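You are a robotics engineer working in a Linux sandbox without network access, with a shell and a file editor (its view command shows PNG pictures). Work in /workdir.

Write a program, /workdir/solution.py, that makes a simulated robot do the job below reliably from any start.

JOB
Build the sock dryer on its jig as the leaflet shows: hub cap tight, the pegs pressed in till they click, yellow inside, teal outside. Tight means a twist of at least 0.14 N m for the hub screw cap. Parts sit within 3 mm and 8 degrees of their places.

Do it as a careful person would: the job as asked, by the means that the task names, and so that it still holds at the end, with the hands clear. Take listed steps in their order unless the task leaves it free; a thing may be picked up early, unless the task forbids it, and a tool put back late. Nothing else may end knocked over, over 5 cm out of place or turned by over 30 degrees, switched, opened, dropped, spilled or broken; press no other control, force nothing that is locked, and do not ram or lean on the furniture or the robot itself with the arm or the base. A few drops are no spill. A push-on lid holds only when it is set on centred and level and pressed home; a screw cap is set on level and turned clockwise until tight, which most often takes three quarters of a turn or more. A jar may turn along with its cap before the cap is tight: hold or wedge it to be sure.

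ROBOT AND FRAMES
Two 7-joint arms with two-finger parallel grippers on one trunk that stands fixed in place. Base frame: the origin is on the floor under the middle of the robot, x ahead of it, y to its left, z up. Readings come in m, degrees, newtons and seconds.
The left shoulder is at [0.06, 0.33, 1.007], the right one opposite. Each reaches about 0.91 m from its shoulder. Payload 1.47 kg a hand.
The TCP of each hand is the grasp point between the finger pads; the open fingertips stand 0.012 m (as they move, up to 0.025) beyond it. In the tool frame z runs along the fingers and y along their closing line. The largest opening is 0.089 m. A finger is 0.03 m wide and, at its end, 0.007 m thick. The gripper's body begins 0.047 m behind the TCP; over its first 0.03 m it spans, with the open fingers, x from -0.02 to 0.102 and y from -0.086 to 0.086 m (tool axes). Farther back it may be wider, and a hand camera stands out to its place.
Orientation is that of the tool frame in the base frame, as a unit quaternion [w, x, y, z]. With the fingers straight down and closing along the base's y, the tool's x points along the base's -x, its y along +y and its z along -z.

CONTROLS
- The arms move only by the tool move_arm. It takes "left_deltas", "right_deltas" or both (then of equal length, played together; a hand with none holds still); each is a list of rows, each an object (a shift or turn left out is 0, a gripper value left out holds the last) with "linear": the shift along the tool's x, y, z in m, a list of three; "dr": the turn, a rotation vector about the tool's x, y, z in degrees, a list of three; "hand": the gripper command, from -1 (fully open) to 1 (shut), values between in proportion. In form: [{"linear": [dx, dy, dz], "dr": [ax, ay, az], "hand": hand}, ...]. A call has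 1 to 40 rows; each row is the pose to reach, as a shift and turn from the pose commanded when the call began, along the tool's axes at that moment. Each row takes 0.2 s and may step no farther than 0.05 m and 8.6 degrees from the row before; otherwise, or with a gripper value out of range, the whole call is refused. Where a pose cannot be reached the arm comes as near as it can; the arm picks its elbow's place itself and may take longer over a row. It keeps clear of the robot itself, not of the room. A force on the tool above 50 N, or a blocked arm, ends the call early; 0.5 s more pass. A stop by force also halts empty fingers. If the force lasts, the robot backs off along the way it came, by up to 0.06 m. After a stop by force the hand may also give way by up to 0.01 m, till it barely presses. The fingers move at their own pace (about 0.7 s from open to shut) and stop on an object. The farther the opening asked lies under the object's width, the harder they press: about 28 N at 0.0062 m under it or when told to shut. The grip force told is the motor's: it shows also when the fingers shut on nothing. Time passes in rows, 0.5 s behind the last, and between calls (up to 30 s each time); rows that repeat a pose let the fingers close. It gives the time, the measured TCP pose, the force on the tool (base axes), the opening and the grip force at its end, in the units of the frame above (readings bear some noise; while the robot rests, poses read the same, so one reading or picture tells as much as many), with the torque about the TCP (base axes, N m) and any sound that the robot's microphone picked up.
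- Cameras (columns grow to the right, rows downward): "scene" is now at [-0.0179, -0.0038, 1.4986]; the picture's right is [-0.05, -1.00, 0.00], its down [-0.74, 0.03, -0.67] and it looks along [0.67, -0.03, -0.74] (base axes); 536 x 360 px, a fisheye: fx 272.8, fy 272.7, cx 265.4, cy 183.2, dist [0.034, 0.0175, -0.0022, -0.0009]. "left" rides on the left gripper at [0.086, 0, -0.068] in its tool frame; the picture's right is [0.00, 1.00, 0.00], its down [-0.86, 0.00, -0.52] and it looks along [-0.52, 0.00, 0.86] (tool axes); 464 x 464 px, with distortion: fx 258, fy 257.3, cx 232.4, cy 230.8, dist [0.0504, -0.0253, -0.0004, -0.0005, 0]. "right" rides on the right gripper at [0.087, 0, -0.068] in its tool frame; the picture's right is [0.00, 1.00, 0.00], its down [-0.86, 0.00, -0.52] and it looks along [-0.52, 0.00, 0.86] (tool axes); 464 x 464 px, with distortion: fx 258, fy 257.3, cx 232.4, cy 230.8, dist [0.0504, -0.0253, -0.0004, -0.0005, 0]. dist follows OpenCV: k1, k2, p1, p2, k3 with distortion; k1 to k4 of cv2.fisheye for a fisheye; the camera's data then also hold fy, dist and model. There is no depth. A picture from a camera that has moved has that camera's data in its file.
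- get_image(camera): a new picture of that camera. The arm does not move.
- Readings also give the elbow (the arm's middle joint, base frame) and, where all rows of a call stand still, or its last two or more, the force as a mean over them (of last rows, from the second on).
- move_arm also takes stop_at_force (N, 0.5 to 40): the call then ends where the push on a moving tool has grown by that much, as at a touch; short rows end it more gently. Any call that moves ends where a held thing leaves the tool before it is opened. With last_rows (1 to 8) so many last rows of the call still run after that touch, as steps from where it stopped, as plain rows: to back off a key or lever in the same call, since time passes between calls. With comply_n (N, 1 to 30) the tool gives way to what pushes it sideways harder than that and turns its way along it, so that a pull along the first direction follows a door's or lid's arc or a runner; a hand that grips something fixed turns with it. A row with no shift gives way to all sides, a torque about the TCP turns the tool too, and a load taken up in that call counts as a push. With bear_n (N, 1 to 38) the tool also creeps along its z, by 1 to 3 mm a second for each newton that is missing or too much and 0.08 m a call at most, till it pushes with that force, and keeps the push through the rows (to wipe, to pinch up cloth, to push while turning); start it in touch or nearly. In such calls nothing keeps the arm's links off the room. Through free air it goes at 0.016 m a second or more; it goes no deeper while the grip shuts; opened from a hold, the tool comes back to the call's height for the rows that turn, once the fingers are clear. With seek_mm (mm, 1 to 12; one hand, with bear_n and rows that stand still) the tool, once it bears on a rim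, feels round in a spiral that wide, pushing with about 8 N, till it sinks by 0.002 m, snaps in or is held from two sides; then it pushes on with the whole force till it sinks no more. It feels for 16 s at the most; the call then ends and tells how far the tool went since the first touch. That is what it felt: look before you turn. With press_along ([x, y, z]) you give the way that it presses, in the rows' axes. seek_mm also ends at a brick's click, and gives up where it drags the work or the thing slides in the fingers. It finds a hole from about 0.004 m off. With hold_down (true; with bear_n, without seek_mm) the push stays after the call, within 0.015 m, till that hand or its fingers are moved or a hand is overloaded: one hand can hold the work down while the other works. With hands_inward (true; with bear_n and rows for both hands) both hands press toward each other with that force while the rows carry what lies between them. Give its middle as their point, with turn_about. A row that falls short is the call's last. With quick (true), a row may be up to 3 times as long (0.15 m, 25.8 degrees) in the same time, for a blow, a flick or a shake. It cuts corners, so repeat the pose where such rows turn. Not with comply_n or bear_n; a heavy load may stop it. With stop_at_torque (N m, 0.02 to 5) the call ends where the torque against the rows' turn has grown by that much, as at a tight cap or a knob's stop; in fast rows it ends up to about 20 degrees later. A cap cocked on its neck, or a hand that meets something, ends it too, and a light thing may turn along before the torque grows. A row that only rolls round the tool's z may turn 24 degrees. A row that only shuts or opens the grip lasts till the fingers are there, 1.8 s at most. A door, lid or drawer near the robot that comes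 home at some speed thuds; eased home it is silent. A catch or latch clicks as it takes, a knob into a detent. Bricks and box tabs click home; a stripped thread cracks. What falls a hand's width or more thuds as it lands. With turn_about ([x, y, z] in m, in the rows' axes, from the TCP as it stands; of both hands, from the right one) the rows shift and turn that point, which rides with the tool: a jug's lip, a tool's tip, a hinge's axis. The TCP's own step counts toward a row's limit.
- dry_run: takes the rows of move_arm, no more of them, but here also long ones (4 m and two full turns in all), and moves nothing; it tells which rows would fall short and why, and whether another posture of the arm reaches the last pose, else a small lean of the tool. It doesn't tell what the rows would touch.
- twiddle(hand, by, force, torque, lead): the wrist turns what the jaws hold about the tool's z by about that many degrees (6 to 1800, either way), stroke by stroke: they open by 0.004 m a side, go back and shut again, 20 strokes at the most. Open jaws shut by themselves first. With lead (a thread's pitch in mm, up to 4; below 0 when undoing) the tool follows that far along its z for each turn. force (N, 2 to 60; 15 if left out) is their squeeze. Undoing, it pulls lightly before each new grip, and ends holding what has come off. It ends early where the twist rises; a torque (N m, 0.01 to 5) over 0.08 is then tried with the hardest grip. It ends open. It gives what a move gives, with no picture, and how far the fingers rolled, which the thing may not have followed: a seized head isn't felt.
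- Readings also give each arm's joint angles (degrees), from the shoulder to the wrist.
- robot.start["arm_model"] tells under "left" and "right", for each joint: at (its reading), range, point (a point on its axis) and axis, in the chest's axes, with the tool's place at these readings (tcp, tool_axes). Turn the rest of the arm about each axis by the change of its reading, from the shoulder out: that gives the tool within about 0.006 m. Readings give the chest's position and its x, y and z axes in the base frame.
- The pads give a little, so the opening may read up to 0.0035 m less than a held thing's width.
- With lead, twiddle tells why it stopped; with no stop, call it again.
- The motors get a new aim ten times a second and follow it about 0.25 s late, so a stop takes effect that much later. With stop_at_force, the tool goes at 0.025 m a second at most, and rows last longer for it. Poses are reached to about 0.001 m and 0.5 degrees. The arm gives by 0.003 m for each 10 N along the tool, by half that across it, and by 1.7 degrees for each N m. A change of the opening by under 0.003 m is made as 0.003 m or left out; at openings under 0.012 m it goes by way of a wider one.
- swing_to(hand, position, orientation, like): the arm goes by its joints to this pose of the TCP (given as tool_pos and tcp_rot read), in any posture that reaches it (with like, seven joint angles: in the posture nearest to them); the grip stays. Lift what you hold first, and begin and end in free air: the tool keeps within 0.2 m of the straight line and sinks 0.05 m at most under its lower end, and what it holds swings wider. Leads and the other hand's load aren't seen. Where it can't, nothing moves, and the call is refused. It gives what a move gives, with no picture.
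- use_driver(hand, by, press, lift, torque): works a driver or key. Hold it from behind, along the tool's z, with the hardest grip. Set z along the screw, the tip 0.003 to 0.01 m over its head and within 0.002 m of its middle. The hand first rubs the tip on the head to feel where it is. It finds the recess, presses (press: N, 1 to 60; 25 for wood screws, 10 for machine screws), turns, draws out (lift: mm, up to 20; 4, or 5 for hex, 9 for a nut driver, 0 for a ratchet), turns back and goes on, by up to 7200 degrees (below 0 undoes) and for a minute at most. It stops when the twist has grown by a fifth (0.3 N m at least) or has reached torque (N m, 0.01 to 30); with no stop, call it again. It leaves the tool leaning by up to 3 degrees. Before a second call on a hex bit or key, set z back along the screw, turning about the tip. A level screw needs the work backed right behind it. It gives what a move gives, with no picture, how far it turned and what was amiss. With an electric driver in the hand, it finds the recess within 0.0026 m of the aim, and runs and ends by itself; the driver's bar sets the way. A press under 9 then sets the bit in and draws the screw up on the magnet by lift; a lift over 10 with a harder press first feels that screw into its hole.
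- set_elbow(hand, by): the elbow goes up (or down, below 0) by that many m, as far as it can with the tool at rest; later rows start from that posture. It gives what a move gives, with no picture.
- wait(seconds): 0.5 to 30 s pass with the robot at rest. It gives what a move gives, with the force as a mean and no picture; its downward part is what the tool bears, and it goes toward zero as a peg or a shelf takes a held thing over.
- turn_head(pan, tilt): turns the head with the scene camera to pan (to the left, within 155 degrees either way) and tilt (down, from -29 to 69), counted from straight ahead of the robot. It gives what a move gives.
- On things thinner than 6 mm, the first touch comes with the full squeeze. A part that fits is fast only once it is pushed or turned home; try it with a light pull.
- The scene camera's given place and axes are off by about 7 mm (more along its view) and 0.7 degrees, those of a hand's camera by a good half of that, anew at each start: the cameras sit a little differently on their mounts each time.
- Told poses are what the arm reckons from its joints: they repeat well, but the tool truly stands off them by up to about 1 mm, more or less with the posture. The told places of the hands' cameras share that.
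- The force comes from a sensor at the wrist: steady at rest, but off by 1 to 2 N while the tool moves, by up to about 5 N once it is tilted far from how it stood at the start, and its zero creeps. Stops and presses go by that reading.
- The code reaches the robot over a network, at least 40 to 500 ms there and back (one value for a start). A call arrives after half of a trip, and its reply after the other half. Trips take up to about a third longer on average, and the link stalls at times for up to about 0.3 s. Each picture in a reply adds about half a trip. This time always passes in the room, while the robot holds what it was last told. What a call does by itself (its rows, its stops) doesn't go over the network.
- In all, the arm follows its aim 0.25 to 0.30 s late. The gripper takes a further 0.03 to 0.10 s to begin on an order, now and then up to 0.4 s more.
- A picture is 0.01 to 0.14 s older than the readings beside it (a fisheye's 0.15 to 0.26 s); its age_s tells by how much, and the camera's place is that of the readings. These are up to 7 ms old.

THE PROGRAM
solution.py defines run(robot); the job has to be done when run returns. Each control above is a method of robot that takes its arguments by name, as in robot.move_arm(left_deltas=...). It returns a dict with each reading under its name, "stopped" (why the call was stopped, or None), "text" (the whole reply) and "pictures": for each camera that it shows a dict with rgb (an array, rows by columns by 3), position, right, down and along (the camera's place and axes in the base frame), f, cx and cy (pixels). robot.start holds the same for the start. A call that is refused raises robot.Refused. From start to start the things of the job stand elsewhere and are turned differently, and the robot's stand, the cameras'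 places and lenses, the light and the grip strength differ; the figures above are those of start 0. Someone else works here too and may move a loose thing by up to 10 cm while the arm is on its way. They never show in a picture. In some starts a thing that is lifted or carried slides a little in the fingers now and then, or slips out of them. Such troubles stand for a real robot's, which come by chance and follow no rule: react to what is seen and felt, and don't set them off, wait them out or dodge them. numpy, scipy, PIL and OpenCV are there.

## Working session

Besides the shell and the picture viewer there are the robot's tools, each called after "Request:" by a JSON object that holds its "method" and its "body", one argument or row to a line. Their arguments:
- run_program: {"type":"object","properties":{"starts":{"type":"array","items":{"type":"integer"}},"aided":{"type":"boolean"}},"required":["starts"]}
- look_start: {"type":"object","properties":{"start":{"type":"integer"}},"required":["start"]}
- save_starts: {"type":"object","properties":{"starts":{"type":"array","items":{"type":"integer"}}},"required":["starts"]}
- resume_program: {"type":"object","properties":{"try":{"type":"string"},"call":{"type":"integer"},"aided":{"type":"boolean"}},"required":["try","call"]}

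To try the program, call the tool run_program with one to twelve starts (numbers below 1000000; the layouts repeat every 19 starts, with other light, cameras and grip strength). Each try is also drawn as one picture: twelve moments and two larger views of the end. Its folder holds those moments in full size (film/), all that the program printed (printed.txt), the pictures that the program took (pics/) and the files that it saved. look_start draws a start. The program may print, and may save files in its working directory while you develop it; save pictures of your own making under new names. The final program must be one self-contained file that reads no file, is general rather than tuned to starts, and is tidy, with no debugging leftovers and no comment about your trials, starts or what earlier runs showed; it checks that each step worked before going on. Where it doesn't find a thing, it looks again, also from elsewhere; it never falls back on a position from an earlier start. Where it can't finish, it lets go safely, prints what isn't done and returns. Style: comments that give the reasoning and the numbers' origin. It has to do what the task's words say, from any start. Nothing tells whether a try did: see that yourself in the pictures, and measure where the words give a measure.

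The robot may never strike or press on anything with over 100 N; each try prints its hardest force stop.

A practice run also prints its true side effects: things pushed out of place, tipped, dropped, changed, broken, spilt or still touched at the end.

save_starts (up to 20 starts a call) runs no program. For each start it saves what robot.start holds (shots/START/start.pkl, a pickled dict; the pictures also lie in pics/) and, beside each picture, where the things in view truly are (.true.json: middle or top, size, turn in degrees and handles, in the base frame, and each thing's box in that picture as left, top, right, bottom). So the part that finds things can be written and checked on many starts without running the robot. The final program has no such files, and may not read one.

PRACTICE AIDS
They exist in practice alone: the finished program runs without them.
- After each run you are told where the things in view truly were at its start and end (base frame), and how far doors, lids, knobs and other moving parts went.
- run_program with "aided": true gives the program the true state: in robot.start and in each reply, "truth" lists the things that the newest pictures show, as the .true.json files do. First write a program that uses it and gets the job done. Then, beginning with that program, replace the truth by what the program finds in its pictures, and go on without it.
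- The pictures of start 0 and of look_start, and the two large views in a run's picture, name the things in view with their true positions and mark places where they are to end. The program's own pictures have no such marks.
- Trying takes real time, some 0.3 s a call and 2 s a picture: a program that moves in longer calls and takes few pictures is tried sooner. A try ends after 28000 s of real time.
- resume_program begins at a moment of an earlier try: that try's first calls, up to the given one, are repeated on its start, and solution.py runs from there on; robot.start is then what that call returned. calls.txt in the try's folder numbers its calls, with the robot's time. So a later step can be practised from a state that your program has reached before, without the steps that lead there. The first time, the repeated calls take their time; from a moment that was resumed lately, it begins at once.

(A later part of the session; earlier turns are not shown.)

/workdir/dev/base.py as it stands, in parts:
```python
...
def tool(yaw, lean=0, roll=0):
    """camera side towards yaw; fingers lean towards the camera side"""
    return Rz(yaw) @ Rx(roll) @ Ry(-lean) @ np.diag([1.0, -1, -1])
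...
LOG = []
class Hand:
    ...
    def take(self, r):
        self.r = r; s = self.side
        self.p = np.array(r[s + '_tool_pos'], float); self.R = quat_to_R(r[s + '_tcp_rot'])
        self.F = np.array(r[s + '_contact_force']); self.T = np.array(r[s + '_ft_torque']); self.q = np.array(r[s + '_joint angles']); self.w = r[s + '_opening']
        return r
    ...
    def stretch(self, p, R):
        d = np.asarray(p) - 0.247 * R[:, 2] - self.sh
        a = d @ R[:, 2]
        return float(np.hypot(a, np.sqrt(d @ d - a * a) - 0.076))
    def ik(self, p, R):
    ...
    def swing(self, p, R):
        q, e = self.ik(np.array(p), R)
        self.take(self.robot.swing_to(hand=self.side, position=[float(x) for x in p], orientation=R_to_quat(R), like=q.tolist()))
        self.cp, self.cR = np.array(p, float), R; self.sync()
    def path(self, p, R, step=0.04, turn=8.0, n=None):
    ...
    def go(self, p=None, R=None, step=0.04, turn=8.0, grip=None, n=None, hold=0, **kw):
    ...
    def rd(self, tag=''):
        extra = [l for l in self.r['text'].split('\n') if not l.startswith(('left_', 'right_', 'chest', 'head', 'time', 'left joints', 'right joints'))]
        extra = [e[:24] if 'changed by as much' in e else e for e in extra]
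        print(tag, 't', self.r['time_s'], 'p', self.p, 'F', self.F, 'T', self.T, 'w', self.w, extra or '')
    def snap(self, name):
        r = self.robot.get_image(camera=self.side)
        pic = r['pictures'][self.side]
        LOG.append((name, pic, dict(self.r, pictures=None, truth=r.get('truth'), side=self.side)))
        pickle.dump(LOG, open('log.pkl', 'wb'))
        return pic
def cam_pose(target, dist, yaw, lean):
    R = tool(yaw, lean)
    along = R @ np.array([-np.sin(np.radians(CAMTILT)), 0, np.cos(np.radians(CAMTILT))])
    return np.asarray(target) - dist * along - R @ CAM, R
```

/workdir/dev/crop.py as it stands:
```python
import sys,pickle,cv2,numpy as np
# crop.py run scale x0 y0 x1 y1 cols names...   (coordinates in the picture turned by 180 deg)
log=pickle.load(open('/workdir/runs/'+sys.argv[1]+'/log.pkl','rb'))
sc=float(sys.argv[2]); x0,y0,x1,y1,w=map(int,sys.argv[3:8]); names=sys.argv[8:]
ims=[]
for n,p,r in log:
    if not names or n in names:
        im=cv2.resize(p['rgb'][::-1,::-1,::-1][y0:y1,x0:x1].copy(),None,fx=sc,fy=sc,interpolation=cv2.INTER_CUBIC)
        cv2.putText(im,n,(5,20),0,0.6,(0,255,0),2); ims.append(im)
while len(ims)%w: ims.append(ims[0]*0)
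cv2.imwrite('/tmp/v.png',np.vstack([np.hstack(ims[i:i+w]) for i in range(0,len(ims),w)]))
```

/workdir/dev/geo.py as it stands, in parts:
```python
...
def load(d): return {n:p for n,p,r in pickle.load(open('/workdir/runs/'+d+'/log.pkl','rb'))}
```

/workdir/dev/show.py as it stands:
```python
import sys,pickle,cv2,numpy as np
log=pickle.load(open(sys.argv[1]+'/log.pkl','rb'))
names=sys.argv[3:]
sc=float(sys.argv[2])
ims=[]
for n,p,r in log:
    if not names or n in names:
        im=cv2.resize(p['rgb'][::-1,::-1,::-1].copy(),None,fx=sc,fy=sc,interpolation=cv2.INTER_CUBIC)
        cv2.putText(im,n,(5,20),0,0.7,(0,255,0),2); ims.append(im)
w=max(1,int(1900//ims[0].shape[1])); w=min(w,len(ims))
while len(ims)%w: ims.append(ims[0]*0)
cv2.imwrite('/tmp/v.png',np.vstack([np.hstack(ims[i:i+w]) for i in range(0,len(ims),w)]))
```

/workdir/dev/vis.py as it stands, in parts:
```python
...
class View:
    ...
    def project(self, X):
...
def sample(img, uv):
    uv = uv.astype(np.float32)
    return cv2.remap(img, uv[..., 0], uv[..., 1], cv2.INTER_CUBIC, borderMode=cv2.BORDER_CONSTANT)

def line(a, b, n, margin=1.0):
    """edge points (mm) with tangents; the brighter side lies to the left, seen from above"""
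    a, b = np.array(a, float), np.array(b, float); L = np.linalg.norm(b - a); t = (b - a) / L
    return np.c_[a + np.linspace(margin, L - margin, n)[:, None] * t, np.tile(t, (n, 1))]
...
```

View /tmp/v.png

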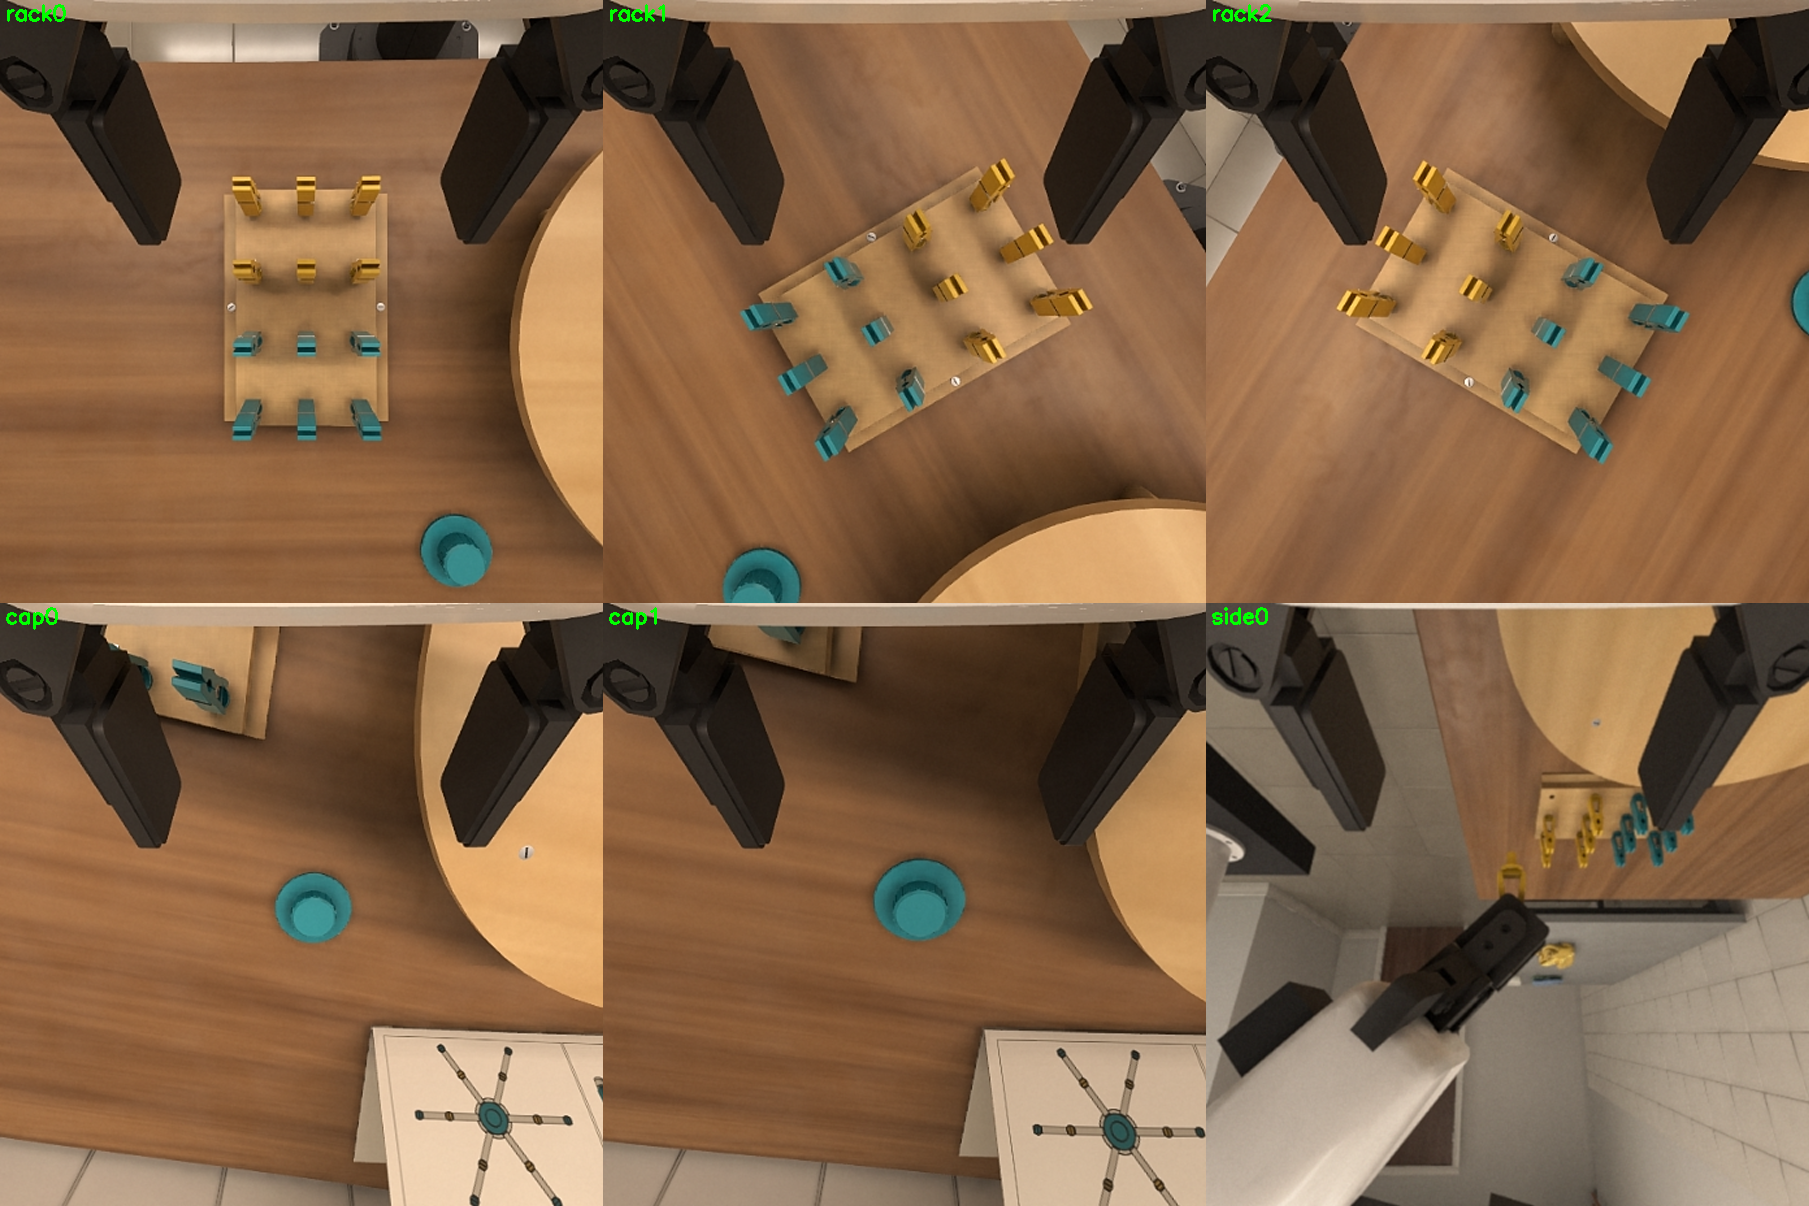

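```bash
cd /workdir && python3 dev/show.py runs/005_start0 1.3 around0 lift0 high0 around1 lift1 high1 && cp /tmp/v.png /tmp/v1.png && python3 - <<'E'
import pickle,cv2,numpy as np
log={n:p for n,p,r in pickle.load(open('/workdir/runs/003_start0/log.pkl','rb'))}
ims=[cv2.resize(log[n]['rgb'][:,:,::-1],None,fx=2,fy=2,interpolation=cv2.INTER_CUBIC) for n in ('leaflet0','leaflet1','leaflet2','leaflet3')]
cv2.imwrite('/tmp/v2.png',np.vstack([np.hstack(ims[:2]),np.hstack(ims[2:])]))
E
```

```text
(no output)
```

View /tmp/v1.png

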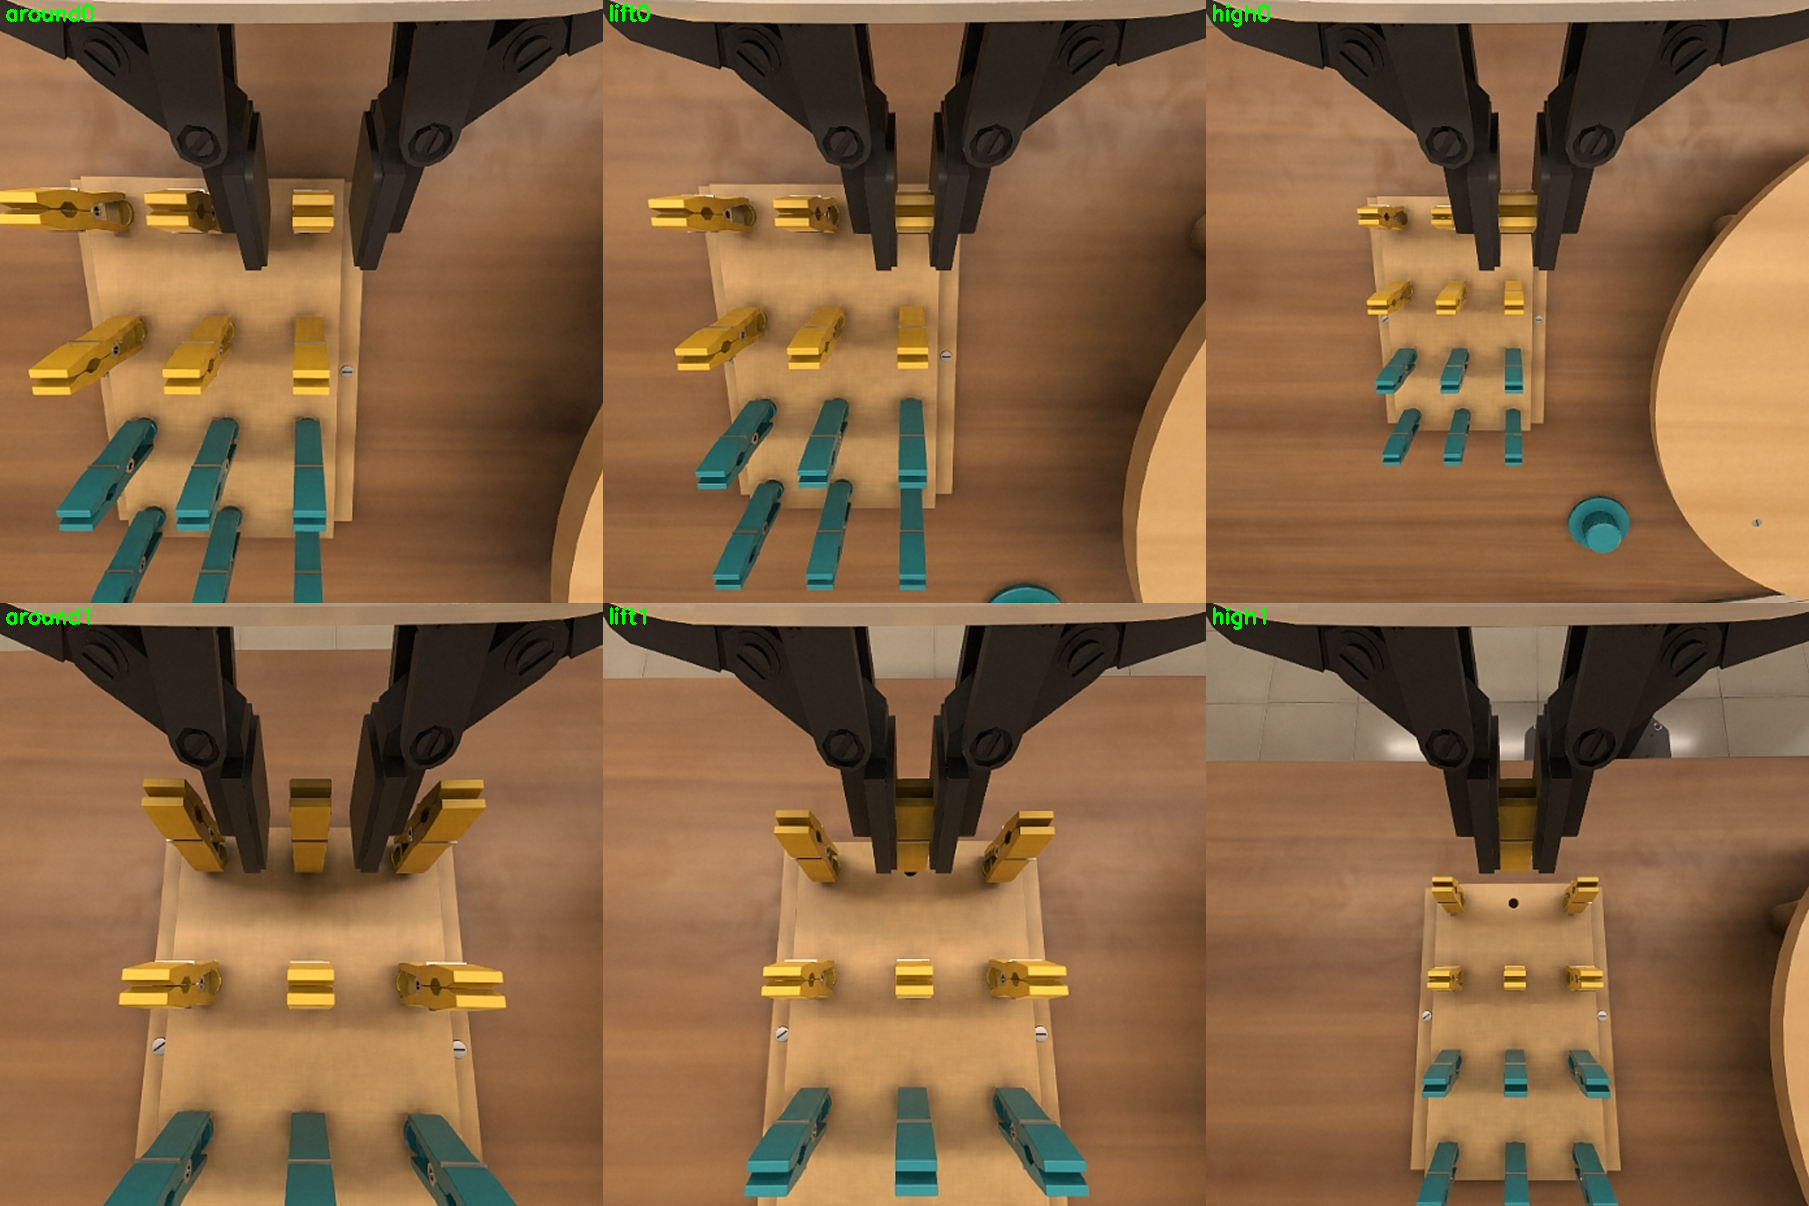

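View /tmp/v2.png

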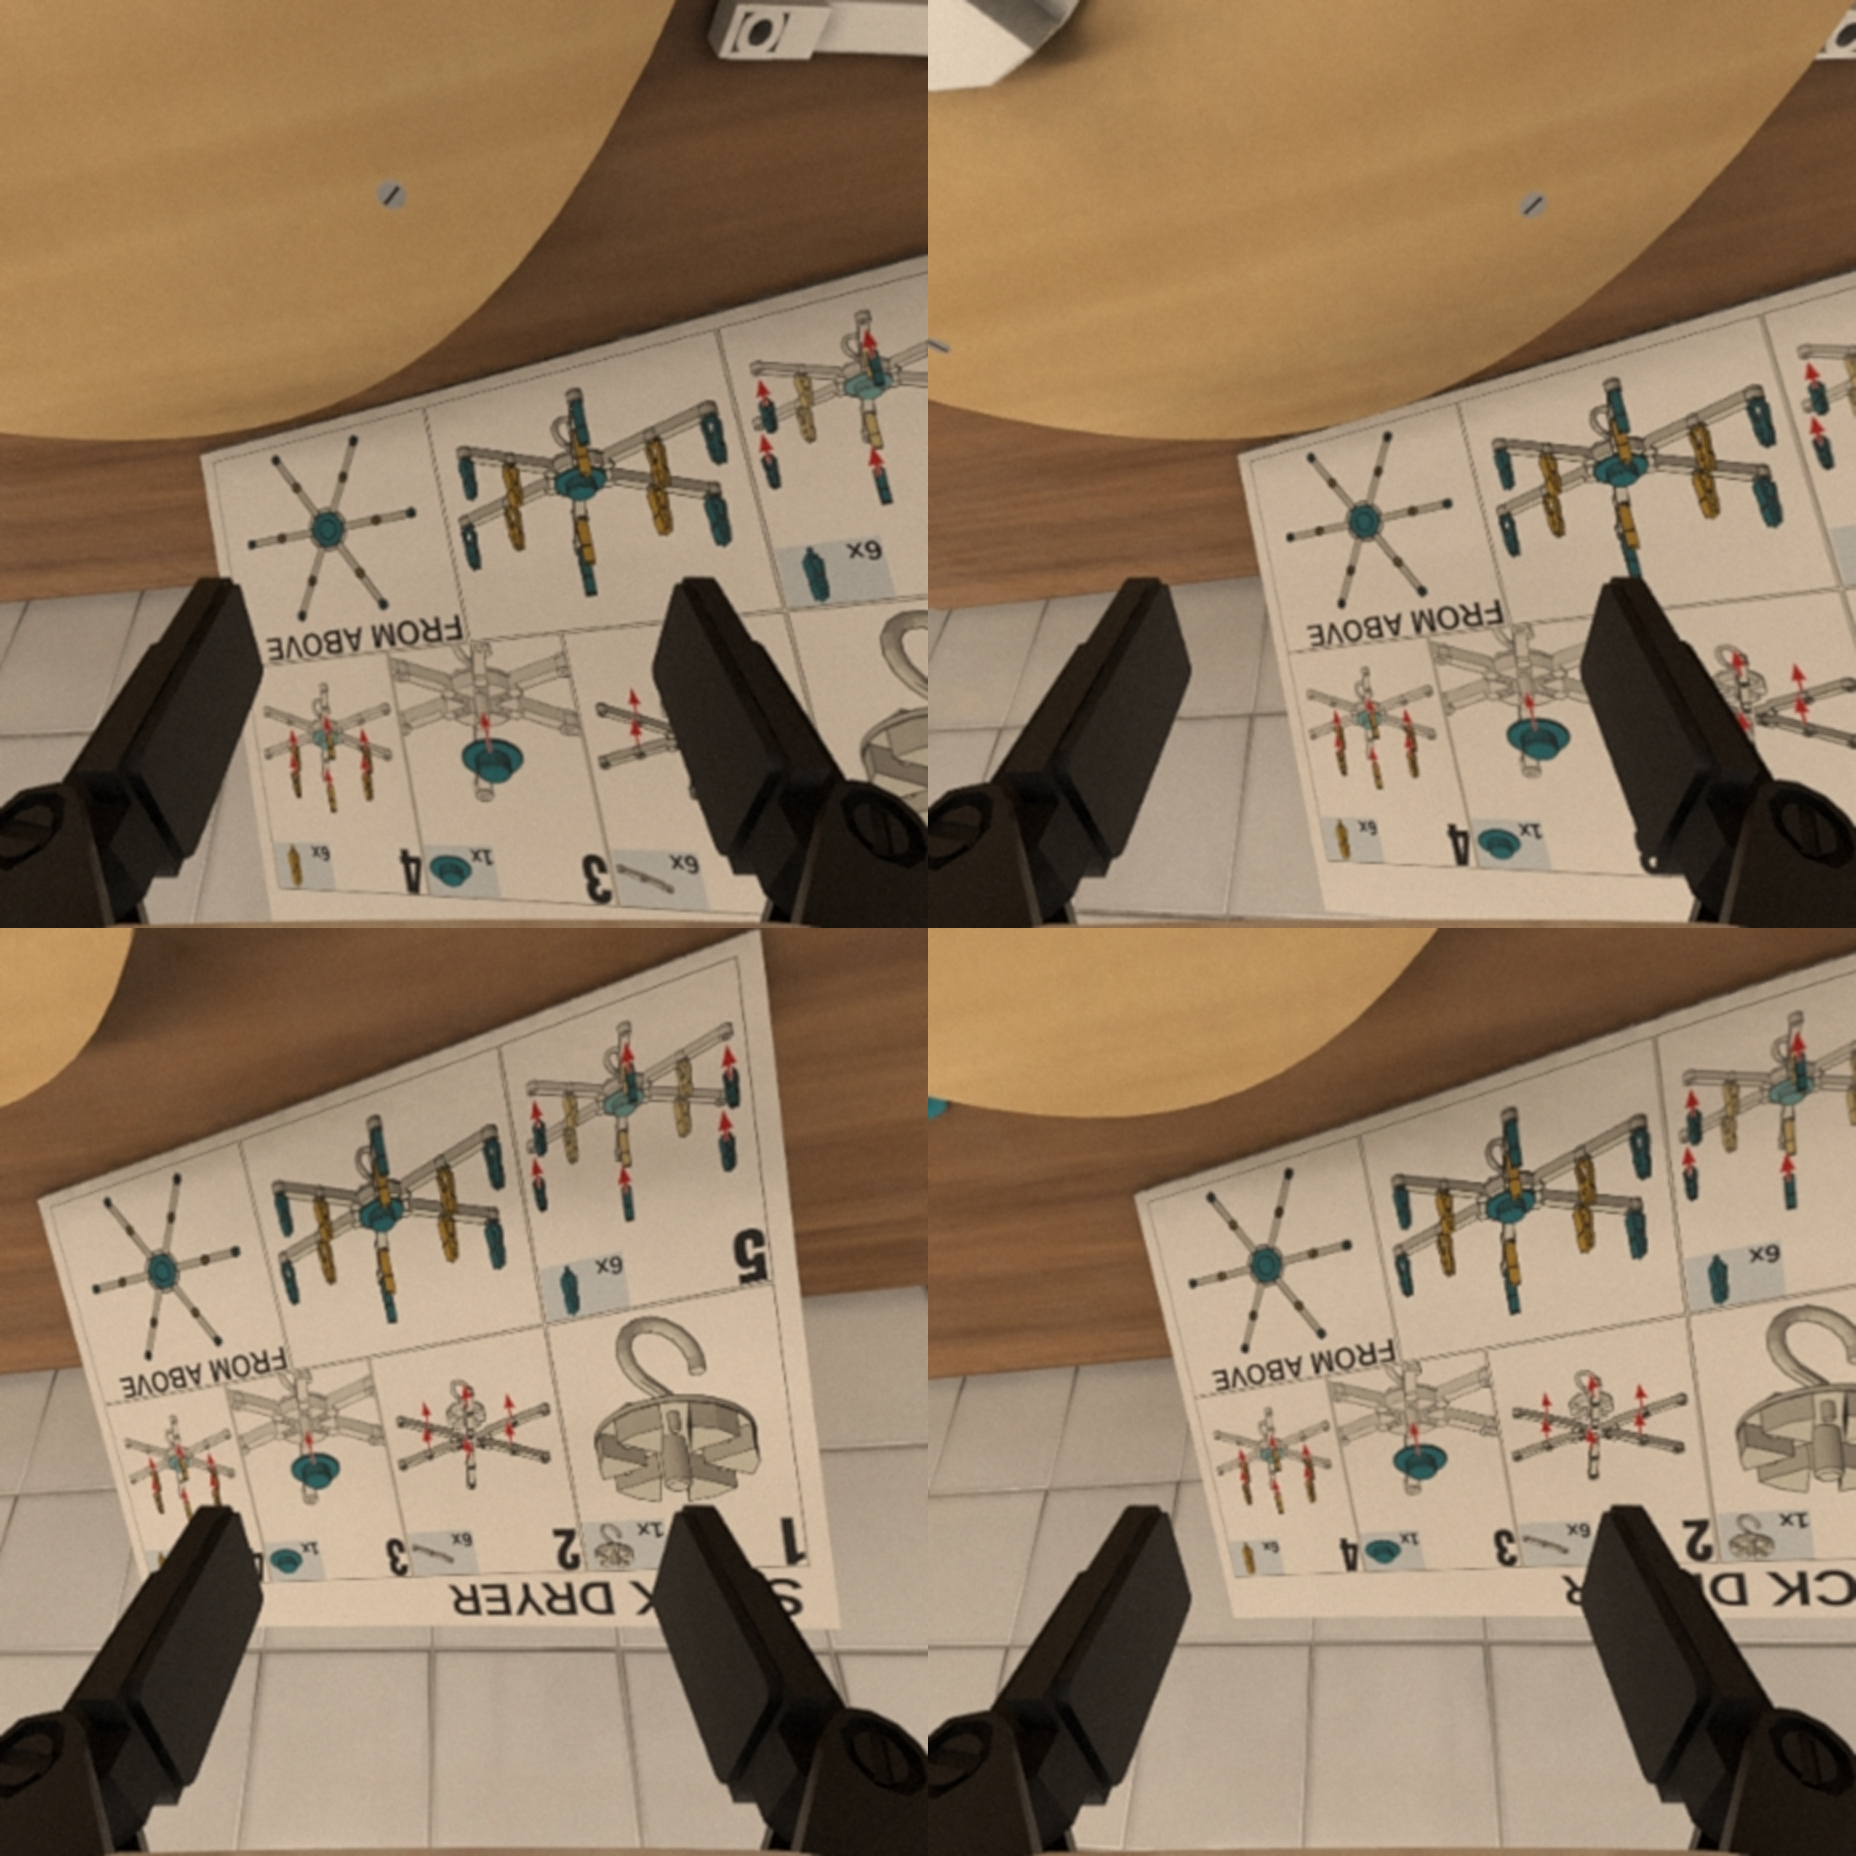

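```bash
cd /workdir && cat > dev/e7.py <<'E'
def run(robot):
    L, Rr = Hand(robot, 'left'), Hand(robot, 'right')
    # the right hand hangs in free air, the left one looks at it from the side
    Rr.swing([0.50, -0.12, 1.0], tool(0, 0))
    L.take(Rr.r)
    tgt = np.array([0.52, -0.12, 1.08])
    p, R = cam_pose(tgt, 0.33, -90, 100); print(p, L.stretch(p, R), L.ik(p, R))
    L.swing(p, R); L.rd('look')
    def shot(name):
        pic = robot.get_image(camera='left')['pictures']['left']
        LOG.append((name, pic, dict(Rr.r, pictures=None))); pickle.dump(LOG, open('log.pkl', 'wb'))
    for yaw in (0, 90, -90):
        for w in (0.0887, 0.03, 0.012):
            if yaw == -90 and w != 0.012: continue
            Rr.go([0.50, -0.12, 1.0], tool(yaw, 0), grip=w, hold=3); shot('y%d_w%d' % (yaw, w * 1000))
E
cd dev && cat base.py e7.py > ../solution.py
```

```text
(no output)
```

Request:
{"method": "run_program", "body": {
  "starts": [0],
  "aided": true
}}

```text
start 0: the program ran to its end; ended at 35 s after 17 calls; force stops 0; side effects: none; picture: runs/008_start0/film.png
truly, at the start (base frame, m): sock dryer arm middle [0.555, 0.327, 0.739], turned 78.0 degrees; sock dryer arm middle [0.614, 0.26, 0.739], turned 85.0 degrees; sock dryer arm middle [0.663, 0.357, 0.739], turned 92.0 degrees; sock dryer arm middle [0.729, 0.306, 0.739], turned 90.0 degrees; sock dryer arm middle [0.775, 0.288, 0.739], turned 86.0 degrees; sock dryer arm middle [0.831, 0.285, 0.739], turned 77.0 degrees; yellow sock peg middle [0.604, -0.228, 0.767], turned 0.0 degrees; teal sock peg middle [0.712, -0.228, 0.767], turned 0.0 degrees; yellow sock peg middle [0.604, -0.27, 0.767], turned 0.0 degrees; teal sock peg middle [0.712, -0.27, 0.767], turned 0.0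 degrees; yellow sock peg middle [0.604, -0.312, 0.767], turned 0.0 degrees; teal sock peg middle [0.712, -0.312, 0.767], turned 0.0 degrees; yellow sock peg middle [0.658, -0.228, 0.767], turned 0.0 degrees; teal sock peg middle [0.766, -0.228, 0.767], turned 0.0 degrees; yellow sock peg middle [0.658, -0.27, 0.767], turned 0.0 degrees; teal sock peg middle [0.766, -0.27, 0.767], turned 0.0 degrees
truly, at the end (base frame, m): sock dryer arm middle [0.555, 0.327, 0.739], turned 78.0 degrees; sock dryer arm middle [0.614, 0.26, 0.739], turned 85.0 degrees; sock dryer arm middle [0.663, 0.357, 0.739], turned 92.0 degrees; sock dryer arm middle [0.729, 0.306, 0.739], turned 90.0 degrees; sock dryer arm middle [0.775, 0.288, 0.739], turned 86.0 degrees; sock dryer arm middle [0.831, 0.285, 0.739], turned 77.0 degrees; yellow sock peg middle [0.604, -0.228, 0.767], turned 0.0 degrees; teal sock peg middle [0.712, -0.228, 0.767], turned 0.0 degrees; yellow sock peg middle [0.604, -0.27, 0.767], turned 0.0 degrees; teal sock peg middle [0.712, -0.27, 0.767], turned 0.0 degrees; yellow sock peg middle [0.604, -0.312, 0.767], turned 0.0 degrees; teal sock peg middle [0.712, -0.312, 0.767], turned 0.0 degrees; yellow sock peg middle [0.658, -0.228, 0.767], turned 0.0 degrees; yellow sock peg middle [0.658, -0.27, 0.767], turned 0.0 degrees; teal sock peg middle [0.766, -0.27, 0.767], turned 0.0 degrees; yellow sock peg middle [0.658, -0.312, 0.767], turned 0.0 degrees
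[0.52   0.1061 1.1254] 0.39056199555856974 (array([ -1.3683,  36.0854,   0.2781,  97.84  , -83.6572, -95.    ,  46.6115]), 0.014936691546532032)
look t 8.0 p [0.5199 0.1063 1.1255] F [ 1.3  1.1 -1.3] T [-0.17 -0.04 -0.19] w 0.0887
```

```bash
cd /workdir/dev && cat > /tmp/g.py <<'E'
import sys; sys.path.insert(0,'/workdir/dev')
from vis import *
log=pickle.load(open('/workdir/runs/008_start0/log.pkl','rb'))
m=np.r_[0.72,-1.99,-1.39,0.31,0.46,-0.15,0,0,0]
ims=[]
for n,p,r in log:
    if n not in ('y0_w88','y0_w12','y90_w88','y90_w30','y90_w12','y-90_w12'): continue
    v=View(p,m); P=np.array(r['right_tool_pos'])
    s=0.0005; xs=np.arange(-0.14,0.14,s); zs=np.arange(0.30,-0.05,-s)
    X=np.stack(np.broadcast_arrays(P[0]+xs[None,:],P[1]+0*xs[None,:],P[2]+zs[:,None]),-1)
    im=sample(v.rgb,v.project(X)); im=(255*(np.clip(im,0,255)/255)**0.6).astype(np.uint8)[:,:,::-1].copy()
    for a in np.arange(-0.14,0.141,0.02):
        c=int(round((a+0.14)/s)); cv2.line(im,(c,0),(c,699),(0,200,0) if abs(a)>1e-6 else (0,0,255),1) ; cv2.putText(im,'%d'%round(a*1000),(c+2,690),0,0.35,(255,0,0),1)
    for a in np.arange(-0.04,0.301,0.02):
        c=int(round((0.30-a)/s)); cv2.line(im,(0,c),(559,c),(0,200,0) if abs(a)>1e-6 else (0,0,255),1); cv2.putText(im,'%d'%round(a*1000),(2,c-2),0,0.35,(255,0,0),1)
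    cv2.putText(im,n,(40,20),0,0.6,(0,0,255),2); ims.append(im)
cv2.imwrite('/tmp/v.png',np.vstack([np.hstack(ims[:3]),np.hstack(ims[3:6])]))
E
python3 /tmp/g.py
```

```text
(no output)
```

View /tmp/v.png

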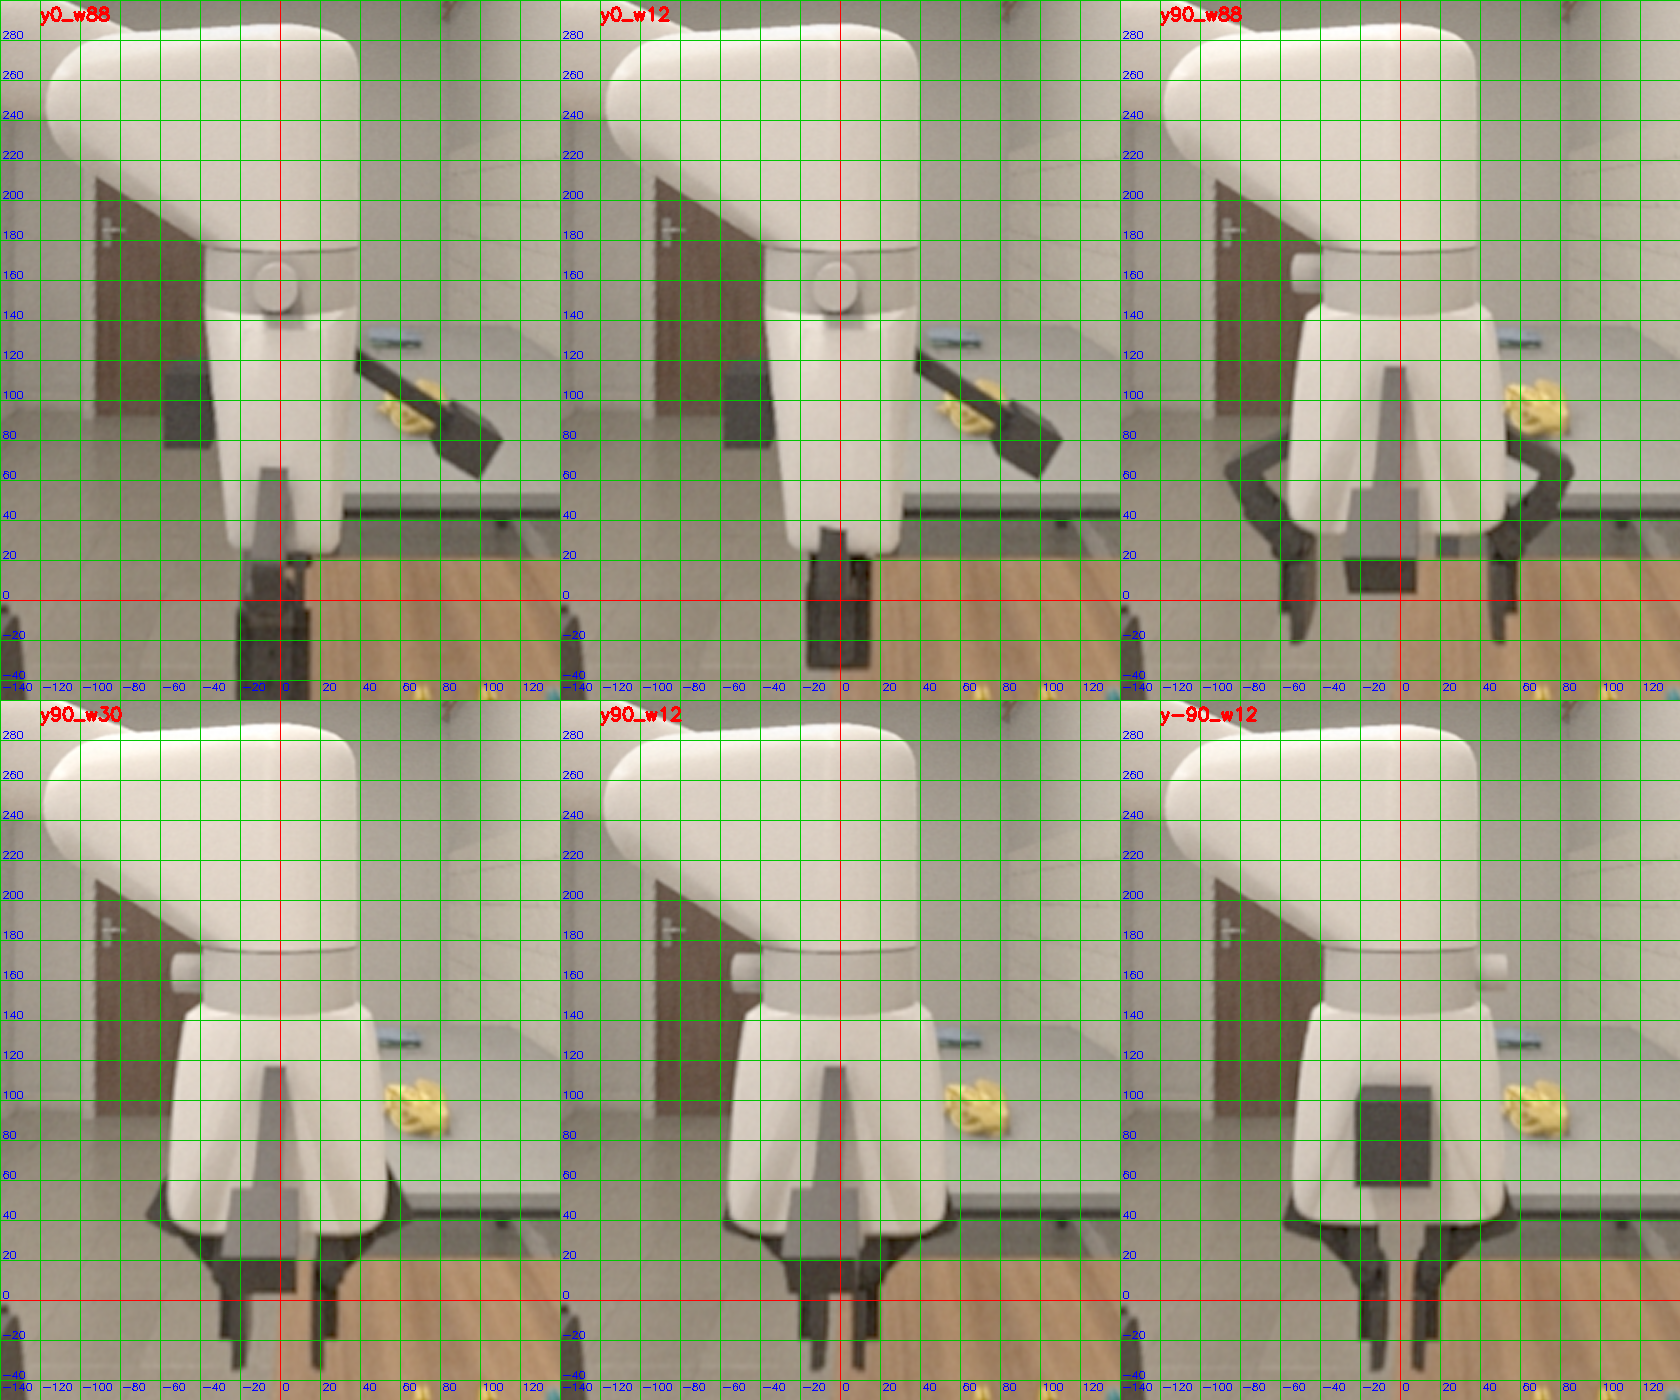

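```bash
cd /workdir
tail -5 runs/007_start0/calls.txt | cut -c1-200; python3 dev/crop.py 007_start0 2 0 0 464 464 2 end after5; cp /tmp/v.png /tmp/v1.png;  python3 dev/crop.py 005_start0 8 190 180 290 280 2 cap0 cap1
```

```text
119 230.7 s move_arm
120 231.2 s get_image
121 231.9 s get_image
122 236.1 s move_arm
123 236.6 s get_image
```

View /tmp/v1.png

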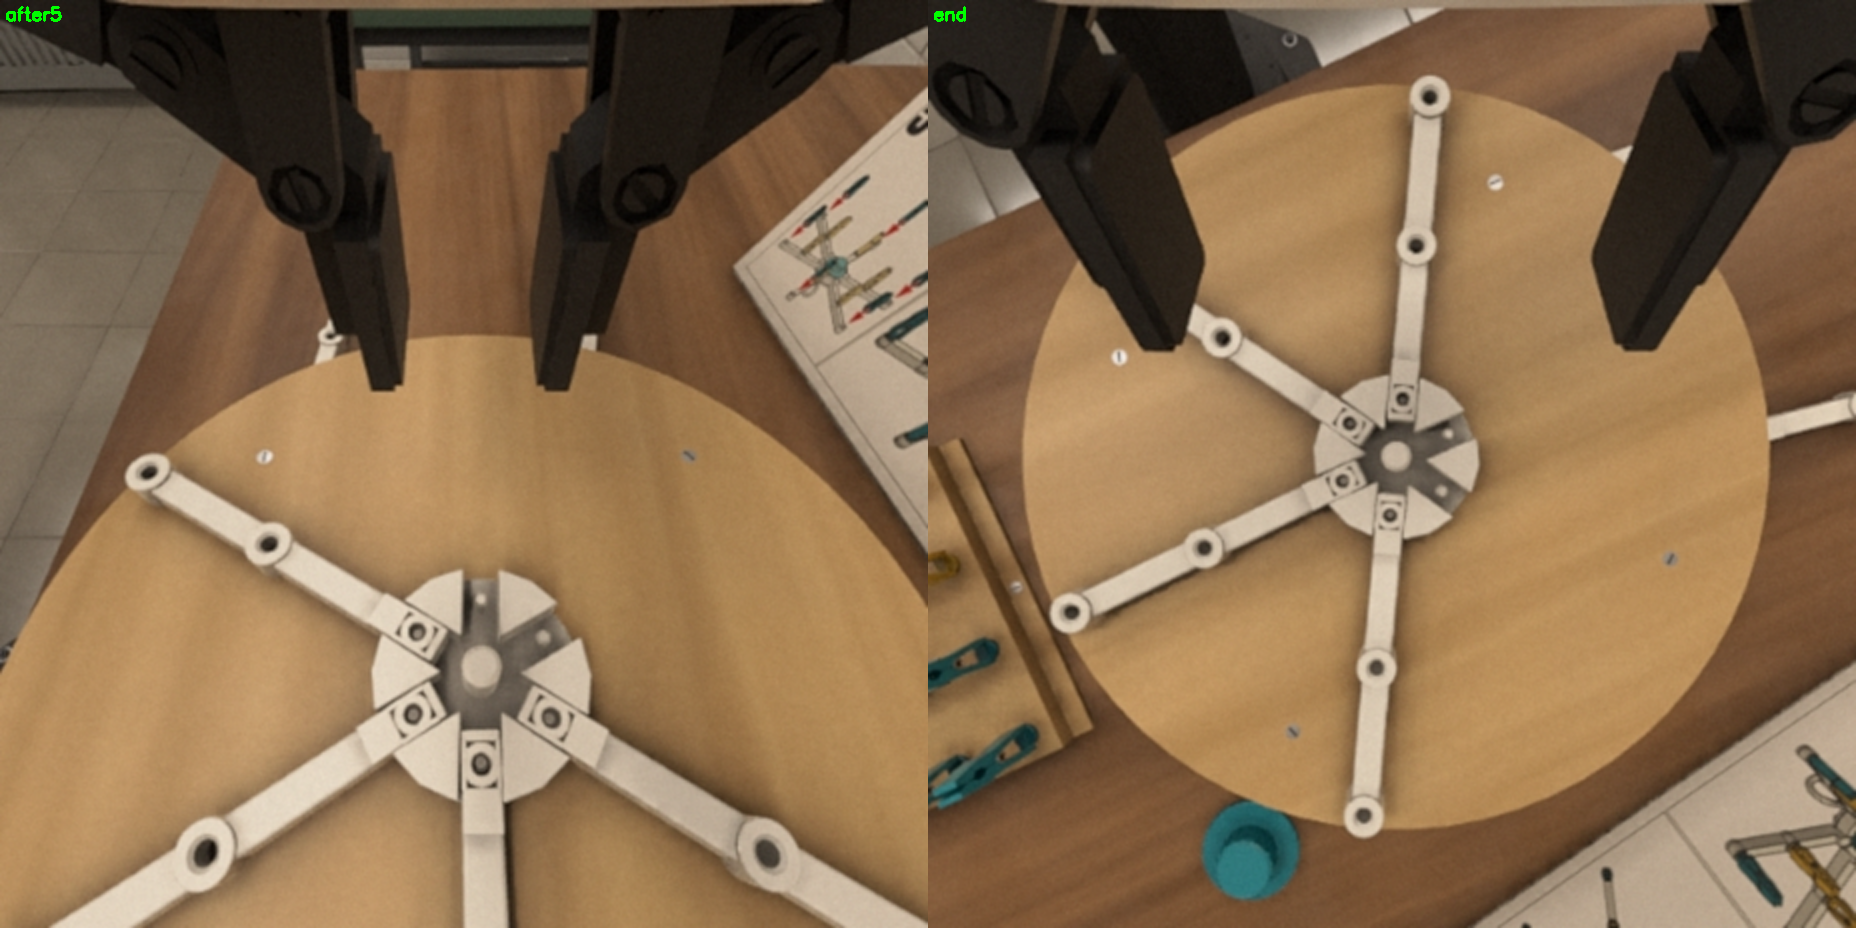

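View /tmp/v.png

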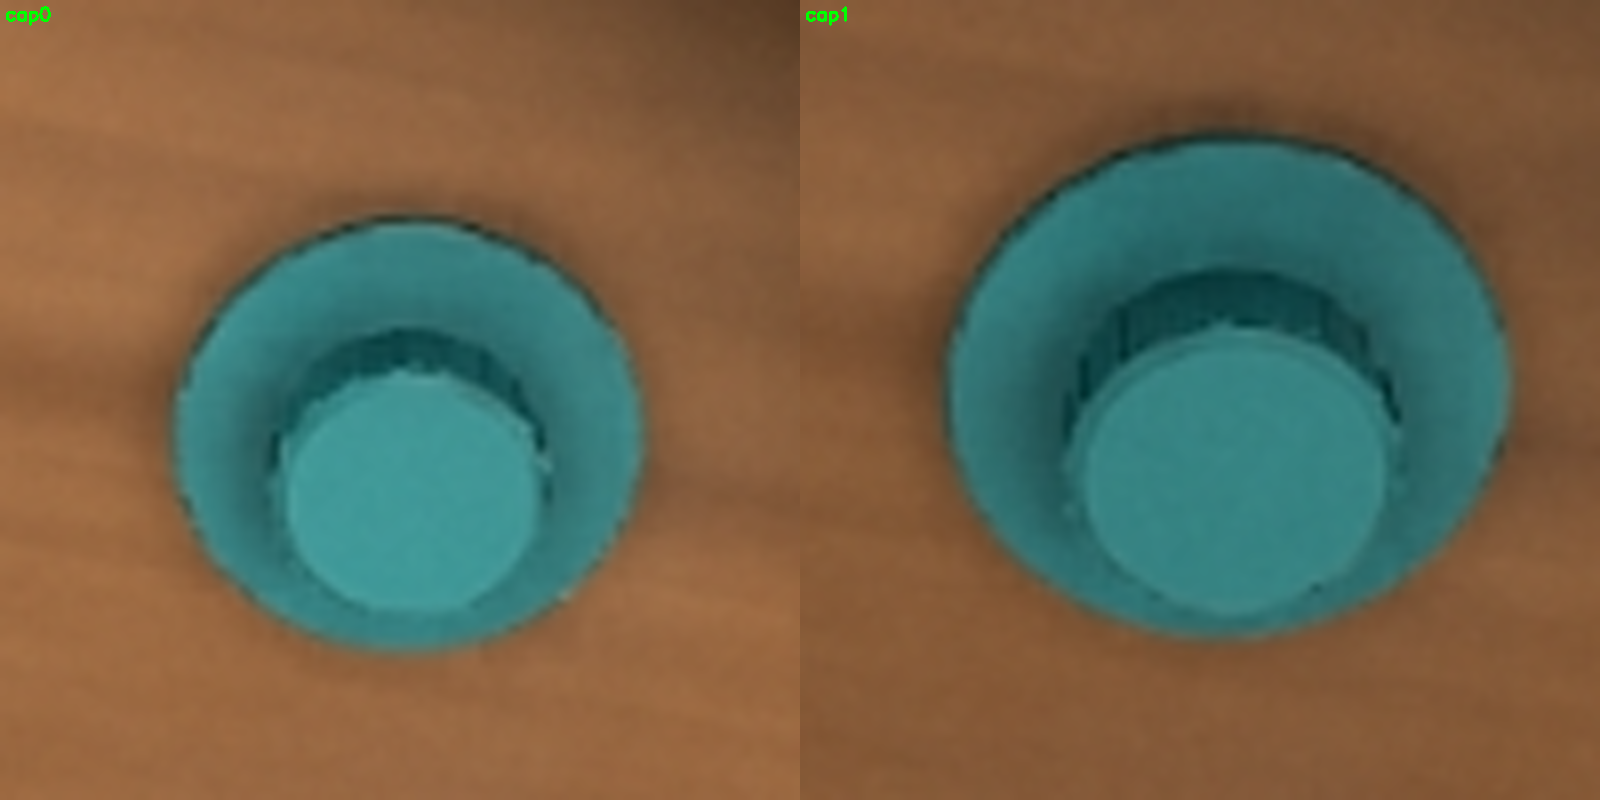

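```bash
cd /workdir && cat > dev/e8.py <<'E'
HUB = np.array([0.7104, 0.0305, 0.8256])
def run(robot):
    print(list(robot.start.keys()))
    L, Rr = Hand(robot, 'left'), Hand(robot, 'right')
    L.go([0.45, 0.4, 1.0], tool(10, 20))
    Rr.take(L.r)
    def look(name, tgt, d, yaw, lean):
        p, R = cam_pose(tgt, d, yaw, lean)
        print(name, p, round(Rr.stretch(p, R), 3))
        if Rr.stretch(p, R) < 0.645: Rr.go(p, R, hold=2); Rr.snap(name)
    for i, (d, yaw, lean) in enumerate([(0.2, 29, 40), (0.15, 29, 60), (0.16, 70, 55), (0.16, -15, 55), (0.2, 29, 75), (0.15, 29, 40)]):
        look('hub%d' % i, HUB, d, yaw, lean)
    Rr.go([0.7, -0.2, 0.95], tool(10, 45))
    for i, (d, yaw, lean) in enumerate([(0.18, 12, 50), (0.2, 0, 80), (0.15, -15, 55), (0.28, 10, 90)]):
        look('cap%d' % i, [0.885, -0.151, 0.74], d, yaw, lean)
    Rr.go([0.7, -0.25, 0.95], tool(10, 45))
    for i, (d, yaw, lean) in enumerate([(0.15, 0, 31), (0.16, 60, 50), (0.16, -60, 50), (0.16, 85, 70), (0.16, 0, 75)]):
        look('peg%d' % i, [0.658, -0.27, 0.8], d, yaw, lean)
    Rr.go([0.65, -0.25, 0.95], tool(10, 45))
E
cd dev && cat base.py e8.py > ../solution.py
```

```text
(no output)
```

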